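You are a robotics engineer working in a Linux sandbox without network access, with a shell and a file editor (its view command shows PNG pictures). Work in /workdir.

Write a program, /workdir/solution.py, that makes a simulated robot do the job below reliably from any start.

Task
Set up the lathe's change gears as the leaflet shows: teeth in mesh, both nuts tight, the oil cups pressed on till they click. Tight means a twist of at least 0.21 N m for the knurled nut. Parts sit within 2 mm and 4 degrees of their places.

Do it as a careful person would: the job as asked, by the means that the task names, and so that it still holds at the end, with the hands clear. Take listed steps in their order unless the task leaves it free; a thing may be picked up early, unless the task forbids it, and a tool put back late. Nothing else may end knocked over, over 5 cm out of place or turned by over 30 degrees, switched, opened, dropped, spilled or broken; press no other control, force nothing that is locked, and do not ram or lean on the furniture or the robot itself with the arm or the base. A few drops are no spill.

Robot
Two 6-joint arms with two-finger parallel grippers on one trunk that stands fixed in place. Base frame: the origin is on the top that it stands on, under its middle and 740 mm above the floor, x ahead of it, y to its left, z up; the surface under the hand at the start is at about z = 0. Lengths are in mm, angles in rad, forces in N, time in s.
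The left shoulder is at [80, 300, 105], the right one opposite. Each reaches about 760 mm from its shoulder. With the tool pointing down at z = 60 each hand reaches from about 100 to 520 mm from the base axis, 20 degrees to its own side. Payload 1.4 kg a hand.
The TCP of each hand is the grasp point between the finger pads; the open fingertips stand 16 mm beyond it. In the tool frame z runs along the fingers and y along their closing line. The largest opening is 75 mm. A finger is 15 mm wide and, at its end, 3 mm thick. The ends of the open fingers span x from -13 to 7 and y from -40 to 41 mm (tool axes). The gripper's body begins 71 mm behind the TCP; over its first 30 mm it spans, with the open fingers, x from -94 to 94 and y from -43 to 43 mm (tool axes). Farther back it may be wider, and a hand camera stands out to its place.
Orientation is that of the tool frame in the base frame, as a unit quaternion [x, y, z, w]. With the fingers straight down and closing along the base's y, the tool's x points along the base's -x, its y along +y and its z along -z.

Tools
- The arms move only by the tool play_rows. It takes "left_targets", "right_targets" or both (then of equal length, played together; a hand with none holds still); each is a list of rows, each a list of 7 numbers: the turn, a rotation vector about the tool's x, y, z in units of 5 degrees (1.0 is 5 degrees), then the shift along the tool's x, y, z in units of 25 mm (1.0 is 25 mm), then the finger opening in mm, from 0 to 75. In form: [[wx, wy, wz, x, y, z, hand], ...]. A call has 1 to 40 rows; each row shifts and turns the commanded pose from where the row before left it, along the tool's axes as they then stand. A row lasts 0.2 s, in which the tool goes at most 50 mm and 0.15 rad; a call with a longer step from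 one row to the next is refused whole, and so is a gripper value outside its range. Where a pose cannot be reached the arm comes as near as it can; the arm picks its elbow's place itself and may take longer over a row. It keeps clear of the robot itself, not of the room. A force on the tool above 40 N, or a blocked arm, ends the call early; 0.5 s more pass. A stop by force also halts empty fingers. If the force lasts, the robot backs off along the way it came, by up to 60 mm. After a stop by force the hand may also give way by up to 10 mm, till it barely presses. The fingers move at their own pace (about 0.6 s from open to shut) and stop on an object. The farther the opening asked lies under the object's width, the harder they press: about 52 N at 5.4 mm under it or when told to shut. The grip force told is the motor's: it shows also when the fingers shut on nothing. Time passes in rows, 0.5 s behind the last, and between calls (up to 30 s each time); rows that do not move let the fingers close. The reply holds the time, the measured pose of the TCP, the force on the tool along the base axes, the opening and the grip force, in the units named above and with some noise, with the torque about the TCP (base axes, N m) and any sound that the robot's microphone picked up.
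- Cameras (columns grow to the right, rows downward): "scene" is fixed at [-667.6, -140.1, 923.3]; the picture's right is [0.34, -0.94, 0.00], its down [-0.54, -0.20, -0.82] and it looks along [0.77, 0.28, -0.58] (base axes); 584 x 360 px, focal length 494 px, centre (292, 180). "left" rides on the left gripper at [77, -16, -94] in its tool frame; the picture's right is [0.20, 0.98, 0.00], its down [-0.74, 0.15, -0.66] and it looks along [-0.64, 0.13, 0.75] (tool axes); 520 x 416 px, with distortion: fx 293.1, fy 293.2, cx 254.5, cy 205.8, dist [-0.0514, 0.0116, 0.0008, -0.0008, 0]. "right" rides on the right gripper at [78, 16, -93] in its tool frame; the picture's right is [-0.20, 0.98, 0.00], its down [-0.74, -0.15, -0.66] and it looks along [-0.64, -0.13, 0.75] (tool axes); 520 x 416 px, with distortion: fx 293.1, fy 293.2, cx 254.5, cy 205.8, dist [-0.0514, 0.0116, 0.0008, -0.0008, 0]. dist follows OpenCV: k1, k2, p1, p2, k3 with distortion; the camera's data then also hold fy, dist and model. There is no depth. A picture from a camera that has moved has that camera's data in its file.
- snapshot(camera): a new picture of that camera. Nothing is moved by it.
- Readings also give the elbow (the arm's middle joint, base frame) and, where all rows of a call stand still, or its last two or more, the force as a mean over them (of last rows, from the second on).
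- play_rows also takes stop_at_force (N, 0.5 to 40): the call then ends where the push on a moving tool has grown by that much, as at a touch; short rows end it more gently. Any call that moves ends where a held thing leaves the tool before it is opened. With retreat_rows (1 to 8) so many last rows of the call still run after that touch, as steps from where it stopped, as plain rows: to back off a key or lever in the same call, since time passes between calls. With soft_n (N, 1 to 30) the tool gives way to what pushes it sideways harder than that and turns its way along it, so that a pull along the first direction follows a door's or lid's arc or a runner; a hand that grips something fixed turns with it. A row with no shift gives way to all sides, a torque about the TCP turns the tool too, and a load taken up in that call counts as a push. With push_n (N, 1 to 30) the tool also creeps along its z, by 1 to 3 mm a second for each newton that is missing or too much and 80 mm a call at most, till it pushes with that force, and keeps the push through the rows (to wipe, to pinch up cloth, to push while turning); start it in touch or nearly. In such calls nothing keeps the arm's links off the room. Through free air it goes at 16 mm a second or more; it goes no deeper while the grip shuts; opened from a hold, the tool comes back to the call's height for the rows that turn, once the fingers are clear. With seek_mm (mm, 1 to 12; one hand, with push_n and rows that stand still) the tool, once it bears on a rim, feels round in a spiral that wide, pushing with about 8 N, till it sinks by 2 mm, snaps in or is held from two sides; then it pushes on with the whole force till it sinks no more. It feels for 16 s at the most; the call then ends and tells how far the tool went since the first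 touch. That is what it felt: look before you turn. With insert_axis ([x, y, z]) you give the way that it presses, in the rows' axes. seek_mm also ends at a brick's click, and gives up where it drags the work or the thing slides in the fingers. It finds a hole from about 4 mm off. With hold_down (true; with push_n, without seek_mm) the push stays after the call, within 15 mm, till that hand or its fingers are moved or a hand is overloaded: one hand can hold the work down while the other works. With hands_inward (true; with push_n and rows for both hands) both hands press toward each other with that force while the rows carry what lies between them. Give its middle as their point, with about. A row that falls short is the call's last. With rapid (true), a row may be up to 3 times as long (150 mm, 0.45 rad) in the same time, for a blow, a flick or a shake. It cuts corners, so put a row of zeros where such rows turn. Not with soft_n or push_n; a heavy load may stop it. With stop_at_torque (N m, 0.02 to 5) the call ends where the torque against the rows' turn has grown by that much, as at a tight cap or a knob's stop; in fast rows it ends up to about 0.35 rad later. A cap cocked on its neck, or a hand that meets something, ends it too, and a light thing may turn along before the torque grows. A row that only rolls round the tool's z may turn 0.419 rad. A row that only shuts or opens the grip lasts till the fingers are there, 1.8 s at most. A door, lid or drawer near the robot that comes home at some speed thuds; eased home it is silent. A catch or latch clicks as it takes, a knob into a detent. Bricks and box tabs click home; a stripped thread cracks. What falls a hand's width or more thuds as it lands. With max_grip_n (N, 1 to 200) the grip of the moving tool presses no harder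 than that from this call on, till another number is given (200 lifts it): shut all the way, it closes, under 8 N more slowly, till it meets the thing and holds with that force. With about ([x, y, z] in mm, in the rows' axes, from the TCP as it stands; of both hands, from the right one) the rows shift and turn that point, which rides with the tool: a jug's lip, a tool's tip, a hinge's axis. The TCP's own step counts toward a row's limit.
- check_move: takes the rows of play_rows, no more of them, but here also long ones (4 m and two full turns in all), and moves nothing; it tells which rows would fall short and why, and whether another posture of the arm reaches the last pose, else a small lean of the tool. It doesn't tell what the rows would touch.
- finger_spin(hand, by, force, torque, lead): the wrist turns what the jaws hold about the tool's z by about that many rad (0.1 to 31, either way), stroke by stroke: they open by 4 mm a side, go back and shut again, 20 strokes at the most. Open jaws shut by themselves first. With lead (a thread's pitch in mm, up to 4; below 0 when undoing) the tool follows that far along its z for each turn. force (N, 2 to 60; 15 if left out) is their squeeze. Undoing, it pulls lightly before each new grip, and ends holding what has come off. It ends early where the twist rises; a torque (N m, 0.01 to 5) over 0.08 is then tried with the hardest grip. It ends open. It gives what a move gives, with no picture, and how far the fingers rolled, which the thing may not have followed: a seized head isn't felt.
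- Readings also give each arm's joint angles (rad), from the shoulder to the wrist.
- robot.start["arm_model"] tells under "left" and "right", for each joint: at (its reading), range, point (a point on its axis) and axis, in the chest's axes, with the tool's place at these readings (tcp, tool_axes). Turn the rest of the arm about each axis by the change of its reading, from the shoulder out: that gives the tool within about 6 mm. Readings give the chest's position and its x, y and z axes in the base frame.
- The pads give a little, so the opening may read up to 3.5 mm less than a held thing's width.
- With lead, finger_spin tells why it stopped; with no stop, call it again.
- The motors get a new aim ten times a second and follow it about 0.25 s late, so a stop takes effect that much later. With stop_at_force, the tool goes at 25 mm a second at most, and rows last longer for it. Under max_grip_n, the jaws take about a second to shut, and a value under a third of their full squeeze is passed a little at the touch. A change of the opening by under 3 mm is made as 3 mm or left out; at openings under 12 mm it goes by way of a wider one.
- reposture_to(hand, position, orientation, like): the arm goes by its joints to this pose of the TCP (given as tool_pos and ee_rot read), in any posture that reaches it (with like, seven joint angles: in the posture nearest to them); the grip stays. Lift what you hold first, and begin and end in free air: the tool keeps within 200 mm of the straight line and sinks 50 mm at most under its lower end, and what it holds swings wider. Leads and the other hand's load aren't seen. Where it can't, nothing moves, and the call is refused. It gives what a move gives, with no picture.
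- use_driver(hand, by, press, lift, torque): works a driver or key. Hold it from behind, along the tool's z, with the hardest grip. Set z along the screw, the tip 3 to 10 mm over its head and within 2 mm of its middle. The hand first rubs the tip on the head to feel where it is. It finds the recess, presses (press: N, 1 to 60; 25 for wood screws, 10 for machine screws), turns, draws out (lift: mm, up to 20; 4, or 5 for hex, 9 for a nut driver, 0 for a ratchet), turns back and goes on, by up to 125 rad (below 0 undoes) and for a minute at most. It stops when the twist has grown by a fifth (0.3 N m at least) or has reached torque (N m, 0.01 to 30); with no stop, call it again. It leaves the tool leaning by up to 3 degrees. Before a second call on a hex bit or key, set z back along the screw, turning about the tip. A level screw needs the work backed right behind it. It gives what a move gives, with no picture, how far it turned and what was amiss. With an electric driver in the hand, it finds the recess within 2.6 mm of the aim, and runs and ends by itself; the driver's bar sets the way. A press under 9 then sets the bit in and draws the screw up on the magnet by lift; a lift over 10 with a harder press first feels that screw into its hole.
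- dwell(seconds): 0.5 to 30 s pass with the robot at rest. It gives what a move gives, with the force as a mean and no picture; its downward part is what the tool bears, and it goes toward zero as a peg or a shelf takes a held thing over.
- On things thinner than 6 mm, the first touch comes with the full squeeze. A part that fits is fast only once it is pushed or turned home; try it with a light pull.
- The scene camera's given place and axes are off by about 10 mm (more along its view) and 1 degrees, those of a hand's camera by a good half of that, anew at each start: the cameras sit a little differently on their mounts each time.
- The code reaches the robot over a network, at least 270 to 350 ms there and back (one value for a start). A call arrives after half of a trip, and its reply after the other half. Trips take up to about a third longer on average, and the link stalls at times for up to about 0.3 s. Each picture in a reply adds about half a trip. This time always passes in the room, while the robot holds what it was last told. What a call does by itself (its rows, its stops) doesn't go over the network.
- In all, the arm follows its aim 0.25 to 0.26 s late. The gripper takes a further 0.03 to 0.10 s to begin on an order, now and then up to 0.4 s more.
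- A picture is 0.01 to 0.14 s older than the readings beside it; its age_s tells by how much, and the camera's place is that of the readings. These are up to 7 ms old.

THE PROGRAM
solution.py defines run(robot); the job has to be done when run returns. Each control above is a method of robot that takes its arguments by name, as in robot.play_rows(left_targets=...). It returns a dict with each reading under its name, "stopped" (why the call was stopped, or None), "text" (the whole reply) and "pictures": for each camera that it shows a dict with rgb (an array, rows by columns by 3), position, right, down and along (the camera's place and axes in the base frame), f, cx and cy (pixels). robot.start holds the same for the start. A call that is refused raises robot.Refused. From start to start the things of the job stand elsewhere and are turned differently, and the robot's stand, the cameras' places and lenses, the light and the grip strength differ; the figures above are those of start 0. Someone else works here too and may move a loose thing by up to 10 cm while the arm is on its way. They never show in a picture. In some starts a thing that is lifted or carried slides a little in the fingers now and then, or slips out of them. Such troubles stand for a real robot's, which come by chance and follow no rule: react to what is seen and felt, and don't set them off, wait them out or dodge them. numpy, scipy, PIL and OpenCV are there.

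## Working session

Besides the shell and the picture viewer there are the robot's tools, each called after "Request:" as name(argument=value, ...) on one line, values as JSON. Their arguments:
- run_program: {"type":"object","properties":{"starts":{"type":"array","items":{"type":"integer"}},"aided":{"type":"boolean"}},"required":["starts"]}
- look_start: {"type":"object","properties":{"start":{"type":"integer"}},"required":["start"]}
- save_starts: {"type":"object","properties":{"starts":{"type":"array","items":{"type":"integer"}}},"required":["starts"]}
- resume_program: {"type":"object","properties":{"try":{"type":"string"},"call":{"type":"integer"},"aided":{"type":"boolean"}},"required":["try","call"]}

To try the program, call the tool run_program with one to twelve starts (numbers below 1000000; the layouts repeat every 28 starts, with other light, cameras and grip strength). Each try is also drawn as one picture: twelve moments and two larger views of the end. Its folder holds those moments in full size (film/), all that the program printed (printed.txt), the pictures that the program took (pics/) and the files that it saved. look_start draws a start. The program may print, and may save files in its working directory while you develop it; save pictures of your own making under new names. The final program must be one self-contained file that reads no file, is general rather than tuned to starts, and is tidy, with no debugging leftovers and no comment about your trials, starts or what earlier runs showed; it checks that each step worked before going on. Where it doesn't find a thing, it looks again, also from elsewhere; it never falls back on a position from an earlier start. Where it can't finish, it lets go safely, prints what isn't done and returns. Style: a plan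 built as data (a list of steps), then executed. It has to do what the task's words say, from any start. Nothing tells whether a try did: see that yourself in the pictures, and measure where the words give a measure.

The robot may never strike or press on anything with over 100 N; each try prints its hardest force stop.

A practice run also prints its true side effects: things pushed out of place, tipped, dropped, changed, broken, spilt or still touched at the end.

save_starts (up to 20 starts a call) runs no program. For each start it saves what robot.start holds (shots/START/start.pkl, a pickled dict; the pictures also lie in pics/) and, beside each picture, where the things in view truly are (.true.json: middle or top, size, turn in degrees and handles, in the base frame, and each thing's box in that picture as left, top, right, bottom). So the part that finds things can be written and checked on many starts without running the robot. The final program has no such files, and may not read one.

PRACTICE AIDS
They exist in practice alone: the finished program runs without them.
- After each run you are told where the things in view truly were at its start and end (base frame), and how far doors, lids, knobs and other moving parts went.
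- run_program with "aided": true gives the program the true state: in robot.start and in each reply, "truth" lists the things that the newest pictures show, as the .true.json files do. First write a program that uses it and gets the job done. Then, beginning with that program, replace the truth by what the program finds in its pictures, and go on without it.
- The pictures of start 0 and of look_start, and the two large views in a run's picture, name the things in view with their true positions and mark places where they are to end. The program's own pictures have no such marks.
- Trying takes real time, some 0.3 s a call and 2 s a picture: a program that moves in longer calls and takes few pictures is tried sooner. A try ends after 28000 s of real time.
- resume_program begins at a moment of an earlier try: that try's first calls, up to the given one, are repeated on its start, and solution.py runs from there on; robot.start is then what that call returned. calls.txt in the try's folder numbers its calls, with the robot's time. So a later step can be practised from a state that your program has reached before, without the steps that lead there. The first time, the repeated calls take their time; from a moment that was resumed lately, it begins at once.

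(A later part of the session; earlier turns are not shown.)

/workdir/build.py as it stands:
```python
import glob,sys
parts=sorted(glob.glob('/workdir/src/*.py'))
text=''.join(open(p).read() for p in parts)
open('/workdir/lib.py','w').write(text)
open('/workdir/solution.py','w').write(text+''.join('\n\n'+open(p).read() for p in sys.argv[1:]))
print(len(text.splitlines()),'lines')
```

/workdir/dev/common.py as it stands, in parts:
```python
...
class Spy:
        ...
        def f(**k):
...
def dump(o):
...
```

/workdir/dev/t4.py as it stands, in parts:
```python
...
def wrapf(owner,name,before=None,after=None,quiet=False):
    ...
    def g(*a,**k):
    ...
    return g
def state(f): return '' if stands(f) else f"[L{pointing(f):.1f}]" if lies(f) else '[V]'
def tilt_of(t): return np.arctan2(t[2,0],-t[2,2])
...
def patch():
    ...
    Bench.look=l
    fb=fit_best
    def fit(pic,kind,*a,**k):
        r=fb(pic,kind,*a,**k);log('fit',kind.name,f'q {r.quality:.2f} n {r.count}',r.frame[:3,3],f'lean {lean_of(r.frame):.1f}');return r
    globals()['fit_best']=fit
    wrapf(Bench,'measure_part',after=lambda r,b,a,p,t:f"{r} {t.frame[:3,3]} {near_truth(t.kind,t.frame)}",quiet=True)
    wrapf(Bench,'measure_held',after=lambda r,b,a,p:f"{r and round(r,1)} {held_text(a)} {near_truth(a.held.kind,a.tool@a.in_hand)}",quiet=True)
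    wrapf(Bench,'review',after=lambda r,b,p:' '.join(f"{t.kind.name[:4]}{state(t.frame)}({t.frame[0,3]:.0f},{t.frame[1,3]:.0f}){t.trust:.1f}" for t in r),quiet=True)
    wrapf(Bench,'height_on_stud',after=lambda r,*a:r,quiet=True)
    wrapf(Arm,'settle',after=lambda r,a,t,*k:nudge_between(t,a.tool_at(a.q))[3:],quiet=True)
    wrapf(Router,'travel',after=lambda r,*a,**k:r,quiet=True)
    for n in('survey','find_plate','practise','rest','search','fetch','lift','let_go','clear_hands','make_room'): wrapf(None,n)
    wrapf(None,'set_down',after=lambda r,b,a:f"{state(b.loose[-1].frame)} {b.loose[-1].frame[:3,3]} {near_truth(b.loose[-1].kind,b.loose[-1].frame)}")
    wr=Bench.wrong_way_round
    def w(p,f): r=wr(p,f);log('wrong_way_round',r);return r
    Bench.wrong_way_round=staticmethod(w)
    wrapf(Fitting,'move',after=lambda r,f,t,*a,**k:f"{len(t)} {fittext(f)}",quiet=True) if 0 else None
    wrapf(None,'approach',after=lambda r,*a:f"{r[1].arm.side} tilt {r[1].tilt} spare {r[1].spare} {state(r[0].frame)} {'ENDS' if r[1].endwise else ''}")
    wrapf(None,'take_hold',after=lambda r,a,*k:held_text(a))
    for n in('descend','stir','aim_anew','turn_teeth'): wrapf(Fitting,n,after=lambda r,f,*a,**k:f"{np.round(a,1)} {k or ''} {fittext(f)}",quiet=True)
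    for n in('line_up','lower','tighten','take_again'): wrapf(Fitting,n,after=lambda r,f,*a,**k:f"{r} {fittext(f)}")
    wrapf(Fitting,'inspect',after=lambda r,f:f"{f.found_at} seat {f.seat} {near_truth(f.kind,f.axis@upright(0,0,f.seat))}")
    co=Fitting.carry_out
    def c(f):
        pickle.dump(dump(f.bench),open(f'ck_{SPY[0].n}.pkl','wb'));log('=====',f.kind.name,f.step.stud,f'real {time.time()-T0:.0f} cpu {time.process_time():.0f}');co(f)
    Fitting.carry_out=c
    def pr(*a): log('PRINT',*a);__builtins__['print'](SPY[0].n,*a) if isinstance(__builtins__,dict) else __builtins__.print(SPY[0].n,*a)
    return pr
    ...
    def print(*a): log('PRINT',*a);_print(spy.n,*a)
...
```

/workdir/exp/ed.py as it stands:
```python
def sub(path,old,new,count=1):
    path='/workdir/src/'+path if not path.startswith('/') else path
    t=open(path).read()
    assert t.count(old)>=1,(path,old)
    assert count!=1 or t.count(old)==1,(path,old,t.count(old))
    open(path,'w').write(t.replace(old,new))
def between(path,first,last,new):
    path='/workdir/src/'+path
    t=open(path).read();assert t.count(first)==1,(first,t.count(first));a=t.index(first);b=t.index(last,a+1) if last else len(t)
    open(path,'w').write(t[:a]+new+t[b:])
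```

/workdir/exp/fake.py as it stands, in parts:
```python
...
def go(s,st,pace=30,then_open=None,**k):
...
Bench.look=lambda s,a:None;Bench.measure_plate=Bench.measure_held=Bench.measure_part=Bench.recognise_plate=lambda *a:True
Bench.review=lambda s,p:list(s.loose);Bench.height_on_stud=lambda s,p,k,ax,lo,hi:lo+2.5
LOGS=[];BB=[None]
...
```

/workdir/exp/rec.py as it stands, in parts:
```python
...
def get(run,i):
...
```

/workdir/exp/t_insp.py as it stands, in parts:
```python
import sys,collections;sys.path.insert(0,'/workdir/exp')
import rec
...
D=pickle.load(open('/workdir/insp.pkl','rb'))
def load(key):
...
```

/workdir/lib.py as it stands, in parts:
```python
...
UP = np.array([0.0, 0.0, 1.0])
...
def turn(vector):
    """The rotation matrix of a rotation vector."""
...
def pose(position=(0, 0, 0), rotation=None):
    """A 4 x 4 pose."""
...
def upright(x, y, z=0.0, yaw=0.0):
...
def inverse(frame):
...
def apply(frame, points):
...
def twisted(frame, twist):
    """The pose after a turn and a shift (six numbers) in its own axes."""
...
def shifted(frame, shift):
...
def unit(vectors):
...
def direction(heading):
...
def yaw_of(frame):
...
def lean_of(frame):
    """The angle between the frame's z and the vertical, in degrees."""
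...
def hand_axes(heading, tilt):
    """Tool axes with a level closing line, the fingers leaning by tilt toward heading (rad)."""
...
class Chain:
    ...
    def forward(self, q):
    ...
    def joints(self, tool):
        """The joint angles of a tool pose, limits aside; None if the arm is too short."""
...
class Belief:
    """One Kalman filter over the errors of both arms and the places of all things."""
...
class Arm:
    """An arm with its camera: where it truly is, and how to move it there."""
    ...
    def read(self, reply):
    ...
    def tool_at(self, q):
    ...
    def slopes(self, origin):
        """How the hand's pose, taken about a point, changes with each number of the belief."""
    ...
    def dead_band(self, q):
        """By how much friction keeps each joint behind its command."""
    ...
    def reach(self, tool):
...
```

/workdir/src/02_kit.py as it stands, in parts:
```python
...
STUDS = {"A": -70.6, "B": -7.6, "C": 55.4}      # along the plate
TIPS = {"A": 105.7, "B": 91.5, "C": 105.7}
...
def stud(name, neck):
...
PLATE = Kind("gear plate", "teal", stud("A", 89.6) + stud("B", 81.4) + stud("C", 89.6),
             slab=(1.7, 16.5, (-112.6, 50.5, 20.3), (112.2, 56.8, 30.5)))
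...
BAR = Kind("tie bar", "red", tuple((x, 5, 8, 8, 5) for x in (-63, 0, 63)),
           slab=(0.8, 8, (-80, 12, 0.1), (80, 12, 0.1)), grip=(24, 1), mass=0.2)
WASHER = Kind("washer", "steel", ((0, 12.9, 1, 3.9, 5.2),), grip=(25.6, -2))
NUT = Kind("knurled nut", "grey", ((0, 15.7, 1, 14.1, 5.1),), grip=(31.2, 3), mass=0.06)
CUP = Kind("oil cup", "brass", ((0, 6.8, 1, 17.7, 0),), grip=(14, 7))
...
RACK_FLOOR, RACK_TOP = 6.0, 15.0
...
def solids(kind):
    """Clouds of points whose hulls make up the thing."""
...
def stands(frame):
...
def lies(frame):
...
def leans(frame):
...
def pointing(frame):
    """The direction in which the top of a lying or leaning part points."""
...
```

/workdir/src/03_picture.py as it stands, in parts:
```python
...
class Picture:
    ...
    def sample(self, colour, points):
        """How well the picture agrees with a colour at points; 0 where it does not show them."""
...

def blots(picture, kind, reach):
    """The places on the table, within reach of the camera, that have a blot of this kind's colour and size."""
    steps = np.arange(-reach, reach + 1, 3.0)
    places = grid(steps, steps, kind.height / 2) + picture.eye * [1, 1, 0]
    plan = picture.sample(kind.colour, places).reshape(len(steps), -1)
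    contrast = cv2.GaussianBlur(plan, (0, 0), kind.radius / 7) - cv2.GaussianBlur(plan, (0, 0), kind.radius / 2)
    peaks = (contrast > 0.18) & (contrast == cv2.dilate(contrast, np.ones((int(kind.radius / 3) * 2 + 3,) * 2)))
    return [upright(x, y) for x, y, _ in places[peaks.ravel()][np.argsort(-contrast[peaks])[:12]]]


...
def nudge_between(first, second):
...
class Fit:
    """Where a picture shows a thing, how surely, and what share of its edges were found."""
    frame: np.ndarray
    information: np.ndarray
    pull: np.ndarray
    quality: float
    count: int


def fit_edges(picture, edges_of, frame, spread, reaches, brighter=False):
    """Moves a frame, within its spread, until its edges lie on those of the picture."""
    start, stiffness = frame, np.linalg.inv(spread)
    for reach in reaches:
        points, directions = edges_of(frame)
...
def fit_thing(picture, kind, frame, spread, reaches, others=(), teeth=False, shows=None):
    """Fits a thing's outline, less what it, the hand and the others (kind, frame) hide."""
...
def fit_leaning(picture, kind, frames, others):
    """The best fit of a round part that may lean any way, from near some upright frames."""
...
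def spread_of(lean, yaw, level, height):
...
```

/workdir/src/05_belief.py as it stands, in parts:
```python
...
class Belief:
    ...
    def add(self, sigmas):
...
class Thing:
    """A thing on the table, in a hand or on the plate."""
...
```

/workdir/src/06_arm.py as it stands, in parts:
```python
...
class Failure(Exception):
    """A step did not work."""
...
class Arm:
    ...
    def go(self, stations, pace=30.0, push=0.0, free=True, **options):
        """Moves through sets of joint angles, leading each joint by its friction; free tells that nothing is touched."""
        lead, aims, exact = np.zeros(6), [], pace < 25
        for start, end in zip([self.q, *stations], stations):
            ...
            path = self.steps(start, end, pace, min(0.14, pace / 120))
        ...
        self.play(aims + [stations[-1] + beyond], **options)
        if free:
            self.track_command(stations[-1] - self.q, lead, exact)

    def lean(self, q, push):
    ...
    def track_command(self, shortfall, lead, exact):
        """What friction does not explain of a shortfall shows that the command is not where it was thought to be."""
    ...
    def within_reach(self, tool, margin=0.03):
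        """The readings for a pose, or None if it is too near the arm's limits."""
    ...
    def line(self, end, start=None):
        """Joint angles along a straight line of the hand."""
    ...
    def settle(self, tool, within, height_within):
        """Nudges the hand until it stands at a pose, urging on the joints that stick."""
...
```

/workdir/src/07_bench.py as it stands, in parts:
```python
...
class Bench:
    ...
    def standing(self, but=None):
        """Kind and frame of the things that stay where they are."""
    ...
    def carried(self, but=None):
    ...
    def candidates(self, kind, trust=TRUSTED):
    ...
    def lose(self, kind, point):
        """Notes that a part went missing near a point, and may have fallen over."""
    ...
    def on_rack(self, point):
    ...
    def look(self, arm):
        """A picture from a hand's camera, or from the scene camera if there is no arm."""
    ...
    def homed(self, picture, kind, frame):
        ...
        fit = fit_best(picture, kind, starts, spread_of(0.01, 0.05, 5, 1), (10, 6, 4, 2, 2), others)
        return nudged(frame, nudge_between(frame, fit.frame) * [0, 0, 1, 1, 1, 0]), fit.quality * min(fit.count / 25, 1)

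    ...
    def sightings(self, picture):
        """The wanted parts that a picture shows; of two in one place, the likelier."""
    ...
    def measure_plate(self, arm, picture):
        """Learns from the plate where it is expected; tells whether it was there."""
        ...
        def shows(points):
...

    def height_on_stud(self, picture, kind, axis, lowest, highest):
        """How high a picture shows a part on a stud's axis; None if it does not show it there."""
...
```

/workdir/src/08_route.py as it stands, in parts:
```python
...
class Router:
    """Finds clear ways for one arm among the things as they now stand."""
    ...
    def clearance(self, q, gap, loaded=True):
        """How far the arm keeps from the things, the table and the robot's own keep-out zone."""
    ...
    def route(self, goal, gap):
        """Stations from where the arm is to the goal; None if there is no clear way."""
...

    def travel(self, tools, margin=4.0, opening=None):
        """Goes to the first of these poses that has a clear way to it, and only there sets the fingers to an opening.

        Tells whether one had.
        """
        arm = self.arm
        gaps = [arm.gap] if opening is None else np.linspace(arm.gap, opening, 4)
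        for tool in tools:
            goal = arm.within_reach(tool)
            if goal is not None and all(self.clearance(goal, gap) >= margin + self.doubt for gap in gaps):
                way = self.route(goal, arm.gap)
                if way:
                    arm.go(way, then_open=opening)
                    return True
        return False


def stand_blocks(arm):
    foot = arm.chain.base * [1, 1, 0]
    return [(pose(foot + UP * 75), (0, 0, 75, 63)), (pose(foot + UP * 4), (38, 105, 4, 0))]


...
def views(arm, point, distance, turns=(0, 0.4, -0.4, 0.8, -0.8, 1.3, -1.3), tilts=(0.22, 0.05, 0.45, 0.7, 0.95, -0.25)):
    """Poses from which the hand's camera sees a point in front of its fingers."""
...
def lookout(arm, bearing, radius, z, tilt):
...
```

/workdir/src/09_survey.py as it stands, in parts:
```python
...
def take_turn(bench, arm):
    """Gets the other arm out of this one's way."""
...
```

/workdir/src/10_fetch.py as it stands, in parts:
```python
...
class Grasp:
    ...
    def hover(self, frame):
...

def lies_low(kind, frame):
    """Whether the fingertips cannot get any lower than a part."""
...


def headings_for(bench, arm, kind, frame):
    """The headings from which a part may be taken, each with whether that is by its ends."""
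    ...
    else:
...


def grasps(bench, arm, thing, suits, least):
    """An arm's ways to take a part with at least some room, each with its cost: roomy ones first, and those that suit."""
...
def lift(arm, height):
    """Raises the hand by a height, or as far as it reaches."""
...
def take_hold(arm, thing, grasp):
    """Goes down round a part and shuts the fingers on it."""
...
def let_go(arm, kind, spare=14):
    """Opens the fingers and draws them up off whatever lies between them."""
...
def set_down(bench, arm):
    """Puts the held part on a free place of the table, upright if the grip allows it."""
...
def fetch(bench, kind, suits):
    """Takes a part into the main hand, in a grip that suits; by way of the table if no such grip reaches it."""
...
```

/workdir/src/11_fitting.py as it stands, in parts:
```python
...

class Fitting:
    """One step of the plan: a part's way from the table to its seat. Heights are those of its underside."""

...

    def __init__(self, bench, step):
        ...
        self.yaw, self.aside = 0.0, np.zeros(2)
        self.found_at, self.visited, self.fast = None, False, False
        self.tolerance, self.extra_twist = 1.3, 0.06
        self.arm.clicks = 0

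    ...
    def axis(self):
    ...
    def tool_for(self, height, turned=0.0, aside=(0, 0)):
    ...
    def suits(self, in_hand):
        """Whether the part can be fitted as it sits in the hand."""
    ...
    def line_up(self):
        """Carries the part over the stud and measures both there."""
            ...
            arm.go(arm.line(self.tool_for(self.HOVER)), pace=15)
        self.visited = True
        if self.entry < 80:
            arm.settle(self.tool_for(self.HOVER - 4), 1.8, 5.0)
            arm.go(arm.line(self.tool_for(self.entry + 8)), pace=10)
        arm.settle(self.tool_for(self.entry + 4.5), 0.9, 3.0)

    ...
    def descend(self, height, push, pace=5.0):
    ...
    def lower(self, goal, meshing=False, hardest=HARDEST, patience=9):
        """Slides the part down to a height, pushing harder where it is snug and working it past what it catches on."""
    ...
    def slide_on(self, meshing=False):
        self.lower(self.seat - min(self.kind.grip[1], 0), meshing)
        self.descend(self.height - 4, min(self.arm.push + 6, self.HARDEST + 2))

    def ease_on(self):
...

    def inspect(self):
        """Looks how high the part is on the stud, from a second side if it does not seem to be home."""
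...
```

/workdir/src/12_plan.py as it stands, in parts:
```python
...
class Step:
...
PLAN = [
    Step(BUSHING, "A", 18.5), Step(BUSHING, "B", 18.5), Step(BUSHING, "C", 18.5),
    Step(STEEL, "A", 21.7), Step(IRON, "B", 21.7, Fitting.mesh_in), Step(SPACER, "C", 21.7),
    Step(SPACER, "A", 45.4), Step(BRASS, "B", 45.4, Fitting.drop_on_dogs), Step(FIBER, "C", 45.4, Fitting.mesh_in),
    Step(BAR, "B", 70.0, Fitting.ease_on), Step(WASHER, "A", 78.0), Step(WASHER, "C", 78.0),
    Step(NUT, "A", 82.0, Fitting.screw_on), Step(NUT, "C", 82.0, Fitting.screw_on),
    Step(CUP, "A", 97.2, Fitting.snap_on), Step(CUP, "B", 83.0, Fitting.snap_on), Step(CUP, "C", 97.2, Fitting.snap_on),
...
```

```bash
cd /workdir && cat > /tmp/e2.py <<'EOF'
import sys;sys.path.insert(0,'/workdir/exp')
from ed import *
between('08_route.py','    def travel(self','\n\ndef stand_blocks','''    def travel(self, tools, margin=4.0, opening=None):
        """Goes to the first of these poses that has a clear way to it; tells whether one had.

        If an opening is given, the fingers widen to it as they set out, or narrow to it once they are there.
        """
        arm = self.arm
        gaps = [arm.gap] if opening is None else np.unique(np.linspace(opening, max(arm.gap, opening), 4))
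        for tool in tools:
            goal = arm.within_reach(tool)
            if goal is not None and all(self.clearance(goal, gap) >= margin + self.doubt for gap in gaps):
                way = self.route(goal, gaps[-1])
                if way:
                    arm.opening = max(arm.opening, opening or 0.0)
                    arm.go(way, then_open=None if opening == arm.opening else opening)
                    return True
        return False
''')
between('10_fetch.py','def lies_low(','def headings_for','''def lies_low(bench, kind, frame):
    """Whether the fingertips must go right down to what a part lies on."""
    raised = leans(frame) or frame[2, 3] > (RACK_FLOOR if bench.on_rack(frame[:3, 3]) else PLATE.slab[1]) + 3
    return lies(frame) or kind is WASHER and not raised


''')
sub('10_fetch.py','lies_low(kind, frame)','lies_low(bench, kind, frame)',2)
sub('06_arm.py','''        if free:
            self.track_command(stations[-1] - self.q, lead, exact)
''','''        if free and not self.held_back(stations[-1]):
            self.track_command(stations[-1] - self.q, lead, exact)

    def held_back(self, goal):
        """Whether something that the hand touches keeps it from these joint angles."""
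        shortfall = (self.chain.forward(goal) - self.chain.forward(self.q))[:3, 3]
        return np.linalg.norm(shortfall) > 5 and unit(shortfall) @ self.reply[self.side + "_wrist_force"] < -12
''')
between('07_bench.py','    def height_on_stud(',None,'''    def heights_on_stud(self, picture, kind, axis, heights):
        """How well a picture shows a part on a stud's axis near each of some heights: pairs of quality and height."""
        others, found = self.standing() + self.carried(), []
        phases = np.arange(4) * np.pi / 2 / kind.teeth if kind.teeth else [0]
        spread = spread_of(0.01, 0.05 if kind.teeth else 0.01, 0.3, 2)
        for frame in (axis @ upright(0, 0, *place) for place in itertools.product(heights, phases)):
            if coloured(picture, kind, frame):
                fit = fit_thing(picture, kind, frame, spread, (4, 3, 2, 2), others, teeth=True)
                found.append((fit.merit, (inverse(axis) @ fit.frame)[2, 3]))
        return found

    def leaning_on_stud(self, picture, kind, axis, heights):
        """The same for a part that may sit askew: the best quality, and the frame from the foot of the stud."""
        fit = fit_leaning(picture, kind, [axis @ upright(0, 0, height) for height in heights], self.standing() + self.carried())
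        place = inverse(axis) @ fit.frame
        likely = stands(place) and np.linalg.norm(place[:2, 3]) < 6 and coloured(picture, kind, fit.frame)
        return fit.merit * likely, place if leans(place) else upright(0, 0, place[2, 3])
''')
sub('03_picture.py','''def blots(picture''','''def coloured(picture, kind, frame):
    """Whether a picture has a part's colour where it would be."""
    points = 0.8 * apply(frame, np.vstack(solids(kind))) + 0.2 * apply(frame, kind.middle)
    return picture.sample(kind.colour, points).sum() > 0.3 * picture.shows(points).sum()


def blots(picture''')
sub('03_picture.py','''    quality: float
    count: int
''','''    quality: float
    count: int

    @property
    def merit(self):
        """The quality, less if few edges were in view."""
        return self.quality * min(self.count / 25, 1)
''')
sub('07_bench.py','fit.quality * min(fit.count / 25, 1)','fit.merit',3)

sub('11_fitting.py','''class Fitting:
''','''def agreed_height(views):
    """Of the heights that some views suggest with their qualities, the one that the best two support most."""
    def support(height):
        votes = [max((each for each in view if abs(each[1] - height) < 1.8), default=(0, height)) for view in views]
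        return tuple(np.mean(sorted(votes)[-2:], axis=0))
    return max((support(height) for view in views for _, height in view), default=(0, 0))


class Fitting:
''')
sub('11_fitting.py','''        self.found_at, self.visited, self.fast = None, False, False
''','''        self.found, self.fast = None, False     # where it was last seen, from the foot of the stud; tight or clicked
''')
sub('11_fitting.py','''        self.visited = True
        if self.entry < 80:
            arm.settle(self.tool_for(self.HOVER - 4), 1.8, 5.0)
            arm.go(arm.line(self.tool_for(self.entry + 8)), pace=10)
''','''        if self.entry == self.BUSHING_TOP:
            tip = TIPS[self.step.stud]
            arm.settle(self.tool_for(tip + 6), 1.5, 3.0)
            self.descend(tip - 9, push=0, pace=8)
            if self.height > tip - 3:
                raise Failure(f"the {self.kind.name} caught on the tip of the stud")
            arm.go(arm.line(self.tool_for(self.entry + 7)), pace=10)
''')
sub('11_fitting.py','''        self.lower(self.seat - min(self.kind.grip[1], 0), meshing)
        self.descend(self.height - 4, min(self.arm.push + 6, self.HARDEST + 2))
''','''        self.lower(self.seat, meshing)
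        self.descend(self.height - 4, min(self.arm.push + 6, self.HARDEST + 2))

    def thread_on(self):
        """Brings a washer over the shoulder of the thread and down till the fingertips, which stand out below it, touch."""
        self.lower(self.seat + 5.5)
        self.descend(self.seat, push=2)
''')
sub('12_plan.py','''Step(WASHER, "A", 78.0), Step(WASHER, "C", 78.0),''','''
    Step(WASHER, "A", 78.0, Fitting.thread_on), Step(WASHER, "C", 78.0, Fitting.thread_on),''')
sub('12_plan.py','Fitting.ease_on), \n','Fitting.ease_on),\n')
between('11_fitting.py','    def inspect(self',None,'''    def inspect(self, brought_home):
        """Looks how the part sits on the stud: from several sides, unless it was brought home and seems to be there."""
        bench, arm, top = self.bench, self.arm, apply(self.axis, UP * (self.seat + self.kind.height))
        heights = np.arange(self.seat - 2.5, self.entry + 3, 2.5)
        ledges = (self.entry - 8, self.entry - 2) if self.entry == self.BUSHING_TOP else (self.SHOULDER,)
        upright_views, askew, support = [], [], 0
        for turned in (0, 0.7, -0.7):
            poses = views(arm, top, max(140 - top[2], 55), turns=(turned, turned / 2))
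            if not turned and self.at_stud or Router(bench, arm).travel(poses):
                picture = bench.look(arm)
                bench.measure_plate(arm, picture)
                upright_views.append(bench.heights_on_stud(picture, self.kind, self.axis, heights))
                support, height = agreed_height(upright_views)
                self.found = upright(0, 0, height) if support > 0.5 else None
                if brought_home and self.home or len(upright_views) > 1 and support > 0.62:
                    return
                if self.kind not in (BAR, CUP):
                    askew.append(bench.leaning_on_stud(picture, self.kind, self.axis, ledges))
        quality, place = max(askew, key=lambda each: each[0], default=(0, None))
        if quality > max(0.68, support + 0.08):
            self.found = place

    @property
    def at_stud(self):
        return np.linalg.norm((self.arm.tool - self.axis)[:2, 3]) < 60

    @property
    def home(self):
        return self.found is not None and not leans(self.found) and self.found[2, 3] < self.seat + self.tolerance

    def take_again(self):
        """Takes hold of the part where it sits on the stud, and sets it straight."""
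        bench, arm = self.bench, self.arm
        thing, router = Thing(bench.belief, self.kind, self.axis @ self.found), Router(bench, arm)
        for _, grasp in grasps(bench, arm, thing, self.suits, least=0)[:12]:
            if router.travel([grasp.hover(thing.frame)], 0, grasp.opening):
                break
        else:
            raise Failure(f"there is no clear way to the {self.kind.name} on its stud")
        take_hold(arm, thing, grasp)
        self.yaw, self.aside = yaw_of(self.place), np.zeros(2)
        if leans(self.found):
            self.descend(self.height + 2, push=0)

    def withdraw(self, brought_home=False):
        """Leaves the part if it is on the stud and brings the hands up; then looks at the stud if it may be there."""
        bench, main, at_stud = self.bench, self.arm, self.at_stud
        for arm in bench.arms:
            if arm.held and not arm.holds:
                bench.lose(arm.held.kind, arm.tool[:3, 3])
                arm.held = None
            threaded = arm is main and np.linalg.norm(self.place[:2, 3]) < 8 and self.height < self.entry - 3
            if arm.held and not threaded:
                self.found = None
                lift(arm, max(self.HOVER - self.height, 5) if arm is main and at_stud else 15)
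            elif arm.tool[2, 3] < 150 or arm.held:
                let_go(arm, self.kind)
        if not main.held and (at_stud or self.found is not None or not bench.candidates(self.kind)):
            lift(main, max(140 - main.tool[2, 3], 1))
            take_turn(bench, main)
            self.inspect(brought_home)
            if self.found is None and at_stud:
                bench.lose(self.kind, self.axis[:3, 3])

    def attempt(self, afresh):
        """One try at bringing the part home, from wherever it is; afresh, with a new grip even if it is in the hand."""
        bench, arm = self.bench, self.arm
        for each in bench.arms:
            usable = each is arm and each.held and each.held.kind is self.kind and self.suits(arm.in_hand)
            if each.held and (afresh or not usable):
                set_down(bench, each)
        if self.found is not None:
            self.take_again()
        else:
            if not arm.held:
                fetch(bench, self.kind, self.suits)
            self.line_up()
        self.step.way(self)

    def carry_out(self):
        bench = self.bench
        for number in range(10):
            try:
                self.attempt(afresh=number % 2 == 0)
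                brought_home = True
            except Failure as trouble:
                print(f"Trouble with the {self.kind.name}: {trouble}.")
                bench.toppled.add(self.kind)
                brought_home = False
            with contextlib.suppress(Failure):
                self.withdraw(brought_home)
            if self.home and (self.fast or self.kind not in (NUT, CUP)):
                bench.fitted.append((self.kind, upright(STUDS[self.step.stud], 0, self.seat)))
                bench.wanted.remove(self.kind)
                bench.last_known = None
                return
            self.tolerance += 0.3 * (self.found is not None and self.tolerance < 1.8)
        raise Failure(f"the {self.kind.name} could not be fitted on stud {self.step.stud}")
''')
sub('/workdir/dev/t4.py',"wrapf(Bench,'height_on_stud',after=lambda r,*a:r,quiet=True)","""wrapf(Bench,'heights_on_stud',after=lambda r,*a:' '.join(f"{q:.2f}@{h:.1f}" for q,h in sorted(r)[::-1][:4]),quiet=True)
    wrapf(Bench,'leaning_on_stud',after=lambda r,*a:f"{r[0]:.2f} {r[1][:3,3]} lean {lean_of(r[1]):.0f}",quiet=True)""")
sub('/workdir/dev/t4.py','after=lambda r,f:f"{f.found_at} seat','after=lambda r,f,*a:f"{None if f.found is None else (round(f.found[2,3],1),round(lean_of(f.found)))} seat')
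sub('/workdir/dev/t4.py',"def state(f): return '' if stands(f)","def state(f): return f'[N{lean_of(f):.0f}]' if leans(f) else '' if stands(f)")
sub('/workdir/exp/fake.py',"Bench.height_on_stud=lambda s,p,k,ax,lo,hi:lo+2.5","Bench.heights_on_stud=lambda s,p,k,ax,h:[(.9,h[1])]")
EOF
python /tmp/e2.py && python build.py && cat > exp/t_insp5.py <<'EOF'
from t_insp import *
import time
out={};part=int(sys.argv[1])
for j,(key,d) in enumerate(D.items()):
    if j%2!=part: continue
    b,arm,p,s=load(key);b.measure_plate(arm,p);f=Fitting(b,s);k=len(b.fitted)
    def both(f):
        v=b.heights_on_stud(p,f.kind,f.axis,np.arange(f.seat-2.5,f.entry+3,2.5))
        return agreed_height([v])
    pos=both(f);neg=None
    if (d['true'] is None or abs(d['true']-s.seat)<1.6):
        nx=[t for t in PLAN[k+1:] if t.stud==s.stud or t.kind is BAR]
        if nx and (j//2)%2==0:
            b.fitted.append((s.kind,upright(STUDS[s.stud],0,s.seat)));g=Fitting(b,nx[0])
            ledges=(g.entry-8,g.entry-2) if g.entry<80 else (g.SHOULDER,)
            neg=(g.kind.name,both(g),(0,None) if g.kind in(BAR,CUP) else b.leaning_on_stud(p,g.kind,g.axis,ledges))
    out[key]=(s.kind.name,s.seat,d['true'],pos,neg)
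pickle.dump(out,open(f'/tmp/five{part}.pkl','wb'))
EOF
cd exp && export OMP_NUM_THREADS=1 && time (python t_insp5.py 0; python t_insp5.py 1) && python - <<'EOF'
import pickle,numpy as np,collections
O={**pickle.load(open('/tmp/five0.pkl','rb')),**pickle.load(open('/tmp/five1.pkl','rb'))}
P=collections.defaultdict(list);N=collections.defaultdict(list)
for key,(name,seat,true,pos,neg) in O.items():
    ref=seat if true is None or abs(true-seat)<1.6 else true
    if pos[0]<.55 or abs(pos[1]-ref)>1.3 or ref!=seat: print(key,name,'ref',round(ref,1),np.round(pos,2))
    else: P[name].append((pos[0],pos[1]-ref))
    if neg:
        N[neg[0]].append((neg[1][0],neg[2][0]))
        if neg[1][0]>.5 or neg[2][0]>.6: print('  NEG',key,neg[0],np.round(neg[1],2),round(neg[2][0],2))
for k,v in P.items(): v=np.array(v);print(k,len(v),np.percentile(v[:,0],[0,10,50]).round(2),v[:,1].mean().round(2),v[:,1].std().round(2))
for k,v in N.items(): v=np.array(v);print('neg',k,len(v),np.percentile(v[:,0],[50,90,100]).round(2),np.percentile(v[:,1],[50,90,100]).round(2))
EOF
```

```text
2473 lines
('046_start1', 72) oil cup ref 83.0 [ 0.76 84.33]
('046_start11', 80) oil cup ref 99.2 [ 0.61 98.56]
('046_start11', 82) oil cup ref 99.2 [ 0.63 98.9 ]
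('046_start11', 84) oil cup ref 99.2 [ 0.67 99.3 ]
('046_start11', 86) oil cup ref 97.2 [ 0.75 98.65]
('046_start12', 77) oil cup ref 97.2 [ 0.75 99.63]
('046_start12', 79) oil cup ref 97.2 [ 0.76 99.27]
('046_start15', 74) oil cup ref 83.0 [ 0.63 84.4 ]
('046_start15', 76) oil cup ref 83.0 [ 0.69 84.44]
('046_start15', 78) oil cup ref 83.0 [ 0.57 84.71]
('046_start15', 80) oil cup ref 83.0 [ 0.63 84.73]
('048_start0', 36) spacer ref 60.1 [ 0.63 60.88]
('048_start20', 25) steel gear ref 55.1 [ 0.68 55.78]
('048_start27', 15) bushing ref 18.5 [ 0.8  17.09]
('048_start27', 24) bushing ref 18.5 [ 0.73 15.94]
('048_start27', 53) washer ref 78.0 [ 0.48 80.15]
('048_start8', 38) iron gear ref 21.7 [ 0.84 20.24]
('048_start8', 64) knurled nut ref 82.0 [ 0.67 80.39]
('049_start17', 23) bushing ref 18.5 [ 0.87 17.18]
('049_start17', 55) brass gear ref 65.2 [ 0.44 44.24]
('049_start17', 64) tie bar ref 70.0 [0 0]
('049_start17', 68) tie bar ref 73.0 [ 0.87 74.12]
('049_start17', 71) tie bar ref 70.0 [0 0]
('049_start17', 73) tie bar ref 70.0 [0 0]
('049_start17', 83) tie bar ref 73.0 [ 0.96 73.32]
('049_start17', 85) tie bar ref 73.0 [ 0.98 72.68]
('049_start17', 87) tie bar ref 73.0 [ 0.96 73.13]
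('049_start17', 89) tie bar ref 73.0 [ 0.95 72.67]
('049_start23', 113) oil cup ref 97.2 [ 0.55 98.18]
('049_start9', 81) oil cup ref 83.0 [ 0.53 84.83]
('046_start1', 71) oil cup ref 83.0 [ 0.65 78.91]
('046_start11', 81) oil cup ref 99.2 [ 0.86 98.59]
('046_start11', 83) oil cup ref 99.2 [ 0.69 98.99]
('046_start11', 85) oil cup ref 99.2 [ 0.78 98.47]
('046_start12', 15) bushing ref 18.5 [ 0.84 16.27]
('046_start12', 67) washer ref 78.0 [ 0.48 77.69]
('046_start15', 71) oil cup ref 97.2 [ 0.55 95.73]
('046_start15', 75) oil cup ref 83.0 [ 0.59 84.86]
('046_start15', 77) oil cup ref 83.0 [ 0.76 84.68]
('046_start15', 79) oil cup ref 83.0 [ 0.69 84.51]
('046_start15', 81) oil cup ref 83.0 [ 0.76 84.61]
('048_start0', 37) spacer ref 60.1 [ 0.59 61.13]
('048_start16', 33) iron gear ref 21.7 [ 0.85 20.21]
('048_start20', 24) steel gear ref 55.1 [ 0.74 55.79]
('048_start24', 20) bushing ref 18.5 [ 0.84 16.74]
('048_start26', 54) knurled nut ref 82.0 [ 0.54 81.03]
('048_start27', 21) bushing ref 18.5 [ 0.81 16.02]
('048_start27', 31) iron gear ref 21.7 [ 0.72 20.31]
('049_start15', 102) oil cup ref 83.0 [ 0.55 83.39]
('049_start16', 34) iron gear ref 21.7 [ 0.75 20.01]
('049_start17', 56) brass gear ref 65.2 [ 0.51 60.57]
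('049_start17', 63) tie bar ref 70.0 [0 0]
('049_start17', 65) tie bar ref 70.0 [0 0]
('049_start17', 69) tie bar ref 73.0 [ 0.94 73.98]
('049_start17', 72) tie bar ref 70.0 [0 0]
('049_start17', 82) tie bar ref 73.0 [ 0.93 73.33]
('049_start17', 84) tie bar ref 73.0 [ 0.9  73.72]
('049_start17', 86) tie bar ref 73.0 [ 0.9 73.5]
('049_start17', 88) tie bar ref 73.0 [ 0.89 73.69]
('049_start21', 32) bushing ref 18.5 [ 0.71 17.13]
('049_start23', 91) washer ref 78.0 [ 0.52 79.56]
('049_start25', 50) washer ref 78.0 [ 0.52 78.22]
bushing 89 [0.7  0.77 0.84] -0.74 0.39
iron gear 29 [0.69 0.74 0.84] -0.52 0.38
spacer 60 [0.64 0.73 0.85] -0.21 0.46
fiber gear 31 [0.72 0.78 0.82] -0.49 0.37
washer 48 [0.56 0.56 0.68] 0.38 0.57
knurled nut 46 [0.58 0.64 0.74] -0.35 0.45
oil cup 62 [0.57 0.59 0.67] 0.28 0.41
steel gear 41 [0.57 0.65 0.79] -0.11 0.41
brass gear 33 [0.56 0.61 0.79] -0.54 0.4
tie bar 26 [0.77 0.8  0.9 ] 0.53 0.43
neg steel gear 19 [0. 0. 0.] [0. 0. 0.]
neg brass gear 18 [0. 0. 0.] [0. 0. 0.]
neg tie bar 49 [0.   0.   0.26] [0. 0. 0.]
neg oil cup 38 [0. 0. 0.] [0. 0. 0.]
neg spacer 38 [0. 0. 0.] [0. 0. 0.]
neg knurled nut 26 [0.27 0.32 0.42] [0.33 0.41 0.58]
neg fiber gear 12 [0. 0. 0.] [0. 0. 0.]
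neg iron gear 14 [0. 0. 0.] [0. 0. 0.]
real	3m17.412s
user	3m15.962s
sys	0m1.332s
```

```bash
cd /workdir && python - <<'EOF'
import sys;sys.path.insert(0,'/workdir/exp')
from ed import *
sub('11_fitting.py','''        self.tolerance, self.extra_twist = 1.3, 0.06''','''        self.tolerance, self.extra_twist = 2.2 if self.kind is CUP else 1.3, 0.06''')
sub('11_fitting.py','''self.found = upright(0, 0, height) if support > 0.5 else None
                if brought_home and self.home or len''','''self.found = upright(0, 0, height) if support > 0.45 else None
                if brought_home and self.home and support > 0.52 or len''')
EOF
python build.py; cd exp; cat rec.py | head -20; cat > t_insp6.py <<'EOF'
from t_insp import *
V=[]
for j,(key,d) in enumerate(D.items()):
    k=len(pickle.loads(d['e']['bench'])['fitted'])
    if k not in(9,10) or key[0]=='049_start17': continue
    b,arm,p,s=load(key);b.measure_plate(arm,p);b.fitted.append((s.kind,upright(STUDS[s.stud],0,s.seat)))
    for t in PLAN[k+1:12]:
        g=Fitting(b,t);V.append((agreed_height([b.heights_on_stud(p,g.kind,g.axis,np.arange(g.seat-2.5,g.entry+3,2.5))])[0],b.leaning_on_stud(p,g.kind,g.axis,(g.SHOULDER,))[0]))
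print(len(V),np.percentile(V,[50,90,97,100],axis=0).round(2).tolist())
for i in (55,56):
    b,arm,p,s=load(('049_start17',i));b.measure_plate(arm,p);g=Fitting(b,s);q,pl=b.leaning_on_stud(p,g.kind,g.axis,(g.entry-8,g.entry-2));print(round(q,2),pl[:3,3],round(lean_of(pl)),D[('049_start17',i)]['tilt'])
import time
for i in (59,60,61,62,63,72,74,107):
    b,arm,p,e=get('049_start10',i);b.measure_plate(arm,p);b.toppled.add(WASHER);t0=time.time()
    print(i,[(s.kind.name,round(s.merit,2),s.frame[:3,3].round(1).tolist(),round(lean_of(s.frame)),round(pointing(s.frame),2)) for s in b.sightings(p) if s.kind is WASHER],f'{time.time()-t0:.1f}s',[(t['centre'],t['tilt']) for t in e['truth'] if 'wash' in t['name'] and t['centre'][2]<30])
EOF
OMP_NUM_THREADS=1 python t_insp6.py
```

```text
2473 lines
import sys;sys.path.insert(0,'/workdir')
import lib
from lib import *
exec(open('/workdir/dev/common.py').read())
_R={}
def recs(run):
    if run not in _R:
        f=open(f'/workdir/runs/{run}/recs.pkl','rb');L=[]
        while f.peek(1): x=pickle.load(f);L+=x if isinstance(x,list) else [x]
        _R[run]=L
    return _R[run]
def get(run,i):
    e=recs(run)[i];b=undump(pickle.loads(e['bench']),None)
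    p=Picture(dict(rgb=e['rgb'],f=e['focal'][0],fy=e['focal'][1],cx=e['centre'][0],cy=e['centre'][1],dist=e['dist']),e['camera'].copy())
    p.clear=np.unpackbits(e['clear'])[:p.clear.size].reshape(p.clear.shape).astype(bool);p.wood=e['wood']
    return b,next((a for a in b.arms if a.side==e['side']),None),p,e
def tr(e,kind,near):
    T=[t for t in e['truth'] or [] if NAMES.get(t['name']) is kind]
    return min(T,key=lambda t:np.linalg.norm(np.array(t['centre'])-near),default=None)
if __name__=='__main__':
79 [[0.0, 0.0], [0.0, 0.0], [0.04, 0.0], [0.04, 0.32]]
0.73 [ 0.9 -2.3 67.2] 15 14
0.72 [ 0.2 -0.5 64.7] 14 14
59 [('washer', np.float64(0.36), [360.7, 5.2, 15.0], 0, np.float64(0.0))] 0.1s [([367.0, 3.0, 13.0], 23)]
60 [('washer', np.float64(0.61), [364.0, 2.9, 10.9], 22, np.float64(0.74))] 0.4s [([367.0, 3.0, 13.0], 23)]
61 [('washer', np.float64(0.68), [365.2, 3.1, 10.7], 21, np.float64(0.68))] 0.4s [([367.0, 3.0, 13.0], 23)]
62 [('washer', np.float64(0.56), [364.3, 3.0, 10.9], 22, np.float64(0.74))] 0.4s [([367.0, 3.0, 13.0], 23)]
63 [('washer', np.float64(0.58), [365.0, 4.0, 10.9], 22, np.float64(0.75))] 0.4s [([367.0, 3.0, 13.0], 23)]
72 [('washer', np.float64(0.6), [365.3, 3.7, 10.7], 22, np.float64(0.77))] 0.4s [([367.0, 3.0, 13.0], 23)]
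74 [('washer', np.float64(0.61), [365.1, 4.2, 10.9], 22, np.float64(0.73))] 0.4s [([367.0, 3.0, 13.0], 23)]
107 [('washer', np.float64(0.63), [364.6, 3.4, 10.8], 22, np.float64(0.73))] 0.4s [([367.0, 3.0, 13.0], 23)]
```

```bash
cd /workdir && cat > exp/lag4.py <<'EOF'
import sys;sys.path.insert(0,'/workdir')
from lib import *
import pickle
from scipy.optimize import least_squares
np.set_printoptions(suppress=True,precision=1,linewidth=200)
class R: pass
run,a,b=sys.argv[1],int(sys.argv[2]),int(sys.argv[3])
r=R();r.start=pickle.load(open(f"/workdir/shots/{int(run.split('start')[1])%28}/start.pkl",'rb'))
arm=Arm(r,'left',Belief());C=pickle.load(open(f'/workdir/runs/{run}/calls.pkl','rb'))
cmd=arm.chain.forward(arm.q);E=[]
for n,(name,k,rep) in enumerate(C,1):
    if name=='play_rows' and 'left_targets' in k and n<=b:
        P=[];q0=arm.q
        for row in k['left_targets']: cmd=twisted(cmd,np.r_[np.array(row[:3])*np.radians(5),np.array(row[3:6])*25]);P.append(cmd)
        arm.read(rep)
        if rep['stopped']: print('stop',n)
        if n>=a: E.append((n,q0,P[-6:],arm.q,len(P)>6))
def sim(p,e):
    n,q0,P,q1,long=e;T=pose((700,330,30))@pose(p[3:6],turn(p[:3]*1e-3))@pose((-700,-330,-30));q=q0.copy();D=arm.dead_band(q1)*np.r_[1,p[6:9],1,1];off=np.r_[0,0,0,0,0,0]*1e-3
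    for c in P:
        u=arm.chain.joints(T@c)
        if u is not None: q=np.clip(q,u-D-off,u+D-off)
    return q,u
f=lambda p:np.r_[np.concatenate([(sim(p,e)[0]-e[3])*1000 for e in E]),p[:6]*.1]
p=least_squares(f,np.r_[np.zeros(6),1,1,1],loss='soft_l1',f_scale=3).x;print(p[:6],np.round(p[6:]*100))
for e in E:
    q,u=sim(p,e);print(e[0],'dq',(e[3]-e[1])[1:4]*1000,'lag',(u-e[3])[1:4]*1000,'res',(e[3]-q)[1:4]*1000,'dz %.1f'%(arm.chain.forward(e[3])-arm.chain.forward(q))[2,3])
EOF
python exp/lag4.py 049_start23 178 205
```

```text
[-4.2  0.5  3.4  0.3 -1.9 -0.2] [101.  80. 223.]
178 dq [ 965.2 -994.4 -532. ] lag [-35.   39.1 -37.7] res [  5.1 -26.2  14.3] dz 5.1
180 dq [ 63.2  25.  -90.6] lag [-26.2   5.7  -9.1] res [-4.2  7.2  1.4] dz -0.4
181 dq [-2.4  5.  -2. ] lag [-25.6   7.1  -0.1] res [-2.4  5.  -2. ] dz -0.2
182 dq [ -5.5 -21.5   2.4] lag [-21.4  -3.6   7.5] res [-5.5 -9.4  2.4] dz 6.9
183 dq [11.5 38.7  0.9] lag [29.  1. -3.] res [ 1.4 11.9  0.9] dz -5.6
184 dq [  0.2 -37.8   2.1] lag [-37.   -1.8  -7.9] res [  6.6 -11.1   2.1] dz -0.1
185 dq [-18.8  52.3 -18.4] lag [-24.5 -11.5   0.6] res [ -5.8  24.4 -18.4] dz -3.4
186 dq [-0.2 -3.8  6.9] lag [-24.2  -7.6  -6.4] res [-0.2 -3.8  6.9] dz 0.7
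187 dq [-2.2  7.9 -6. ] lag [  4.8 -30.9  13.2] res [-2.2 18.  -6. ] dz -4.9
188 dq [  22.5 -188.8  153. ] lag [ 32.3 -29.   21.8] res [ -2.   16.2 -23. ] dz -1.8
189 dq [ -96.2  206.5 -102.4] lag [ 23.  -15.3  14.1] res [6.6 2.4 9.3] dz -6.6
191 dq [ 75.6 -32.2 -38.5] lag [-14.8 -32.   14.2] res [-15.4  44.9 -21.7] dz -4.9
192 dq [  9.7 -40.    4.9] lag [ 43.9 -56.9  42.2] res [-13.5  43.9 -26.8] dz -5.0
193 dq [ 9.7 -9.8 18.8] lag [33.6 -8.5 25.1] res [-3.2 -0.4 -4.2] dz 2.8
194 dq [-4.2 -2.2  0.6] lag [-22.9   2.9  -1.4] res [-4.2 -2.2  0.6] dz 3.4
195 dq [  3.7  23.4 -27.9] lag [ 2.2 -2.3 17. ] res [  3.7  15.2 -27.9] dz -4.2
196 dq [ -4.8 -50.   49.2] lag [-18.9   4.1   5.5] res [ -4.8 -17.    7.7] dz 8.8
197 dq [  9.   62.4 -21.6] lag [ 12.1  23.7 -18.2] res [  9.  -10.9  -1.4] dz -1.2
198 dq [  1.1   2.2 -14. ] lag [10.9 21.5 -4.1] res [  1.1  -8.6 -14. ] dz 4.6
199 dq [-2.5  2.3  4.6] lag [11.7 15.  -6.8] res [-2.5 -2.2  4.6] dz 1.9
200 dq [  41.1 -172.5  163.1] lag [15.9  4.5 -2.6] res [ 14.6 -17.3   0.7] dz -2.5
201 dq [-64.2 105.6 -47.6] lag [-34.1  24.5 -19.5] res [  4.  -11.7  -4. ] dz 2.3
203 dq [ 94.6 -81.7 -36.4] lag [-33.5  21.   -4.9] res [ 2.7 -8.2  0.3] dz 1.6
204 dq [-4.5  8.4 -9.3] lag [-29.   12.6   4.4] res [-1.8  0.2 -9.3] dz 2.2
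205 dq [ 3.3 -5.6  4.3] lag [-1.9 10.3  0.7] res [ 3.3 -5.6  4.3] dz -0.5
```

```bash
cd /workdir && cat > dev/p_far.py <<'EOF'
def v0(a,tool,within,hw): a.settle(tool,within,hw)
def missed(a,tool,within,hw): return np.linalg.norm(nudge_between(a.tool_at(a.q),tool)*[30,30,15,1,1,within/hw])
def v1(a,tool,within,hw):
    urge=np.zeros(6)
    for attempt in range(5):
        if missed(a,tool,within,hw)<within*(1+.15*attempt): break
        before,goal=a.q,a.reach(tool);a.go([goal+urge],pace=6.0,free=False)
        stuck=(np.abs(a.q-before)<.3*np.abs(goal-before))&(np.abs(goal-a.q)>a.FINEST)
        urge=stuck*(urge+(.1*a.dead_band(goal)+.001)*np.sign(goal-before))
def v2(a,tool,within,hw):
    # only j1, j3..j6 move; least squares on the weighted miss
    for attempt in range(5):
        if missed(a,tool,within,hw)<within*(1+.15*attempt): break
        W=np.array([30,30,15,1,1,within/hw]);J=a.slopes(a.tool[:3,3])[:,a.offsets]*W[:,None];e=nudge_between(a.tool_at(a.q),tool)*W
        damp=np.diag(np.array([50,1e5,100,50,30,30.])**2)
        d=np.linalg.solve(J.T@J+damp,J.T@e);a.go([a.q+d],pace=6.0,free=False)
def v4(a,tool,within,hw):
    aim=tool
    for attempt in range(4):
        if missed(a,tool,within,hw)<within*(1+.15*attempt): break
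        aim=shifted(aim,.8*(tool-a.tool_at(a.q))[:3,3]);up=shifted(aim,UP*12)@pose((0,0,-6))
        a.go([a.reach(up)]+a.line(aim,up),pace=6,free=False)
def run(robot):
    globals()['CAP']=260;spy=Spy(robot);a=Arm(spy,'right',Belief());rng=np.random.default_rng(int(abs(robot.start['left_tool_pos'][0])*10));out=[]
    try:
        a.go([a.reach(lookout(a,0,250,200,.3))])
        for trial in range(40):
            m=rng.uniform(.09,.3);b=rng.uniform(-.4,0);h=rng.choice([0,.3,-.3]);tool=None
            for r in range(720,300,-3):
                t=pose(a.chain.base*[1,1,0]+direction(b)*r+UP*130,hand_axes(b+h,.8))
                if a.within_reach(t,m) is not None and a.within_reach(shifted(t,UP*14),.03) is not None: tool=t;break
            over=shifted(tool,UP*14);a.go([a.reach(lookout(a,b,400,200,.6)),a.reach(over@pose((0,0,-20)))])
            a.go(a.line(over)+a.line(shifted(tool,UP*2),over),pace=8)
            M=[(a.tool_at(a.q)-tool)[:3,3]];go=a.go
            def g(*x,**k): go(*x,**k);M.append((a.tool_at(a.q)-tool)[:3,3])
            a.go=g;v=[v0,v1,v2,v4][trial%4]
            try: v(a,tool,1.2,2.0)
            except Failure as e: print(e)
            del a.go;out.append((v.__name__,m,r,M))
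    except SystemExit: pass
    finally: pickle.dump(out,open('far.pkl','wb'));pickle.dump(spy.log,open('calls.pkl','wb'))
EOF
python build.py dev/common.py dev/p_far.py
```

```text
2473 lines
```

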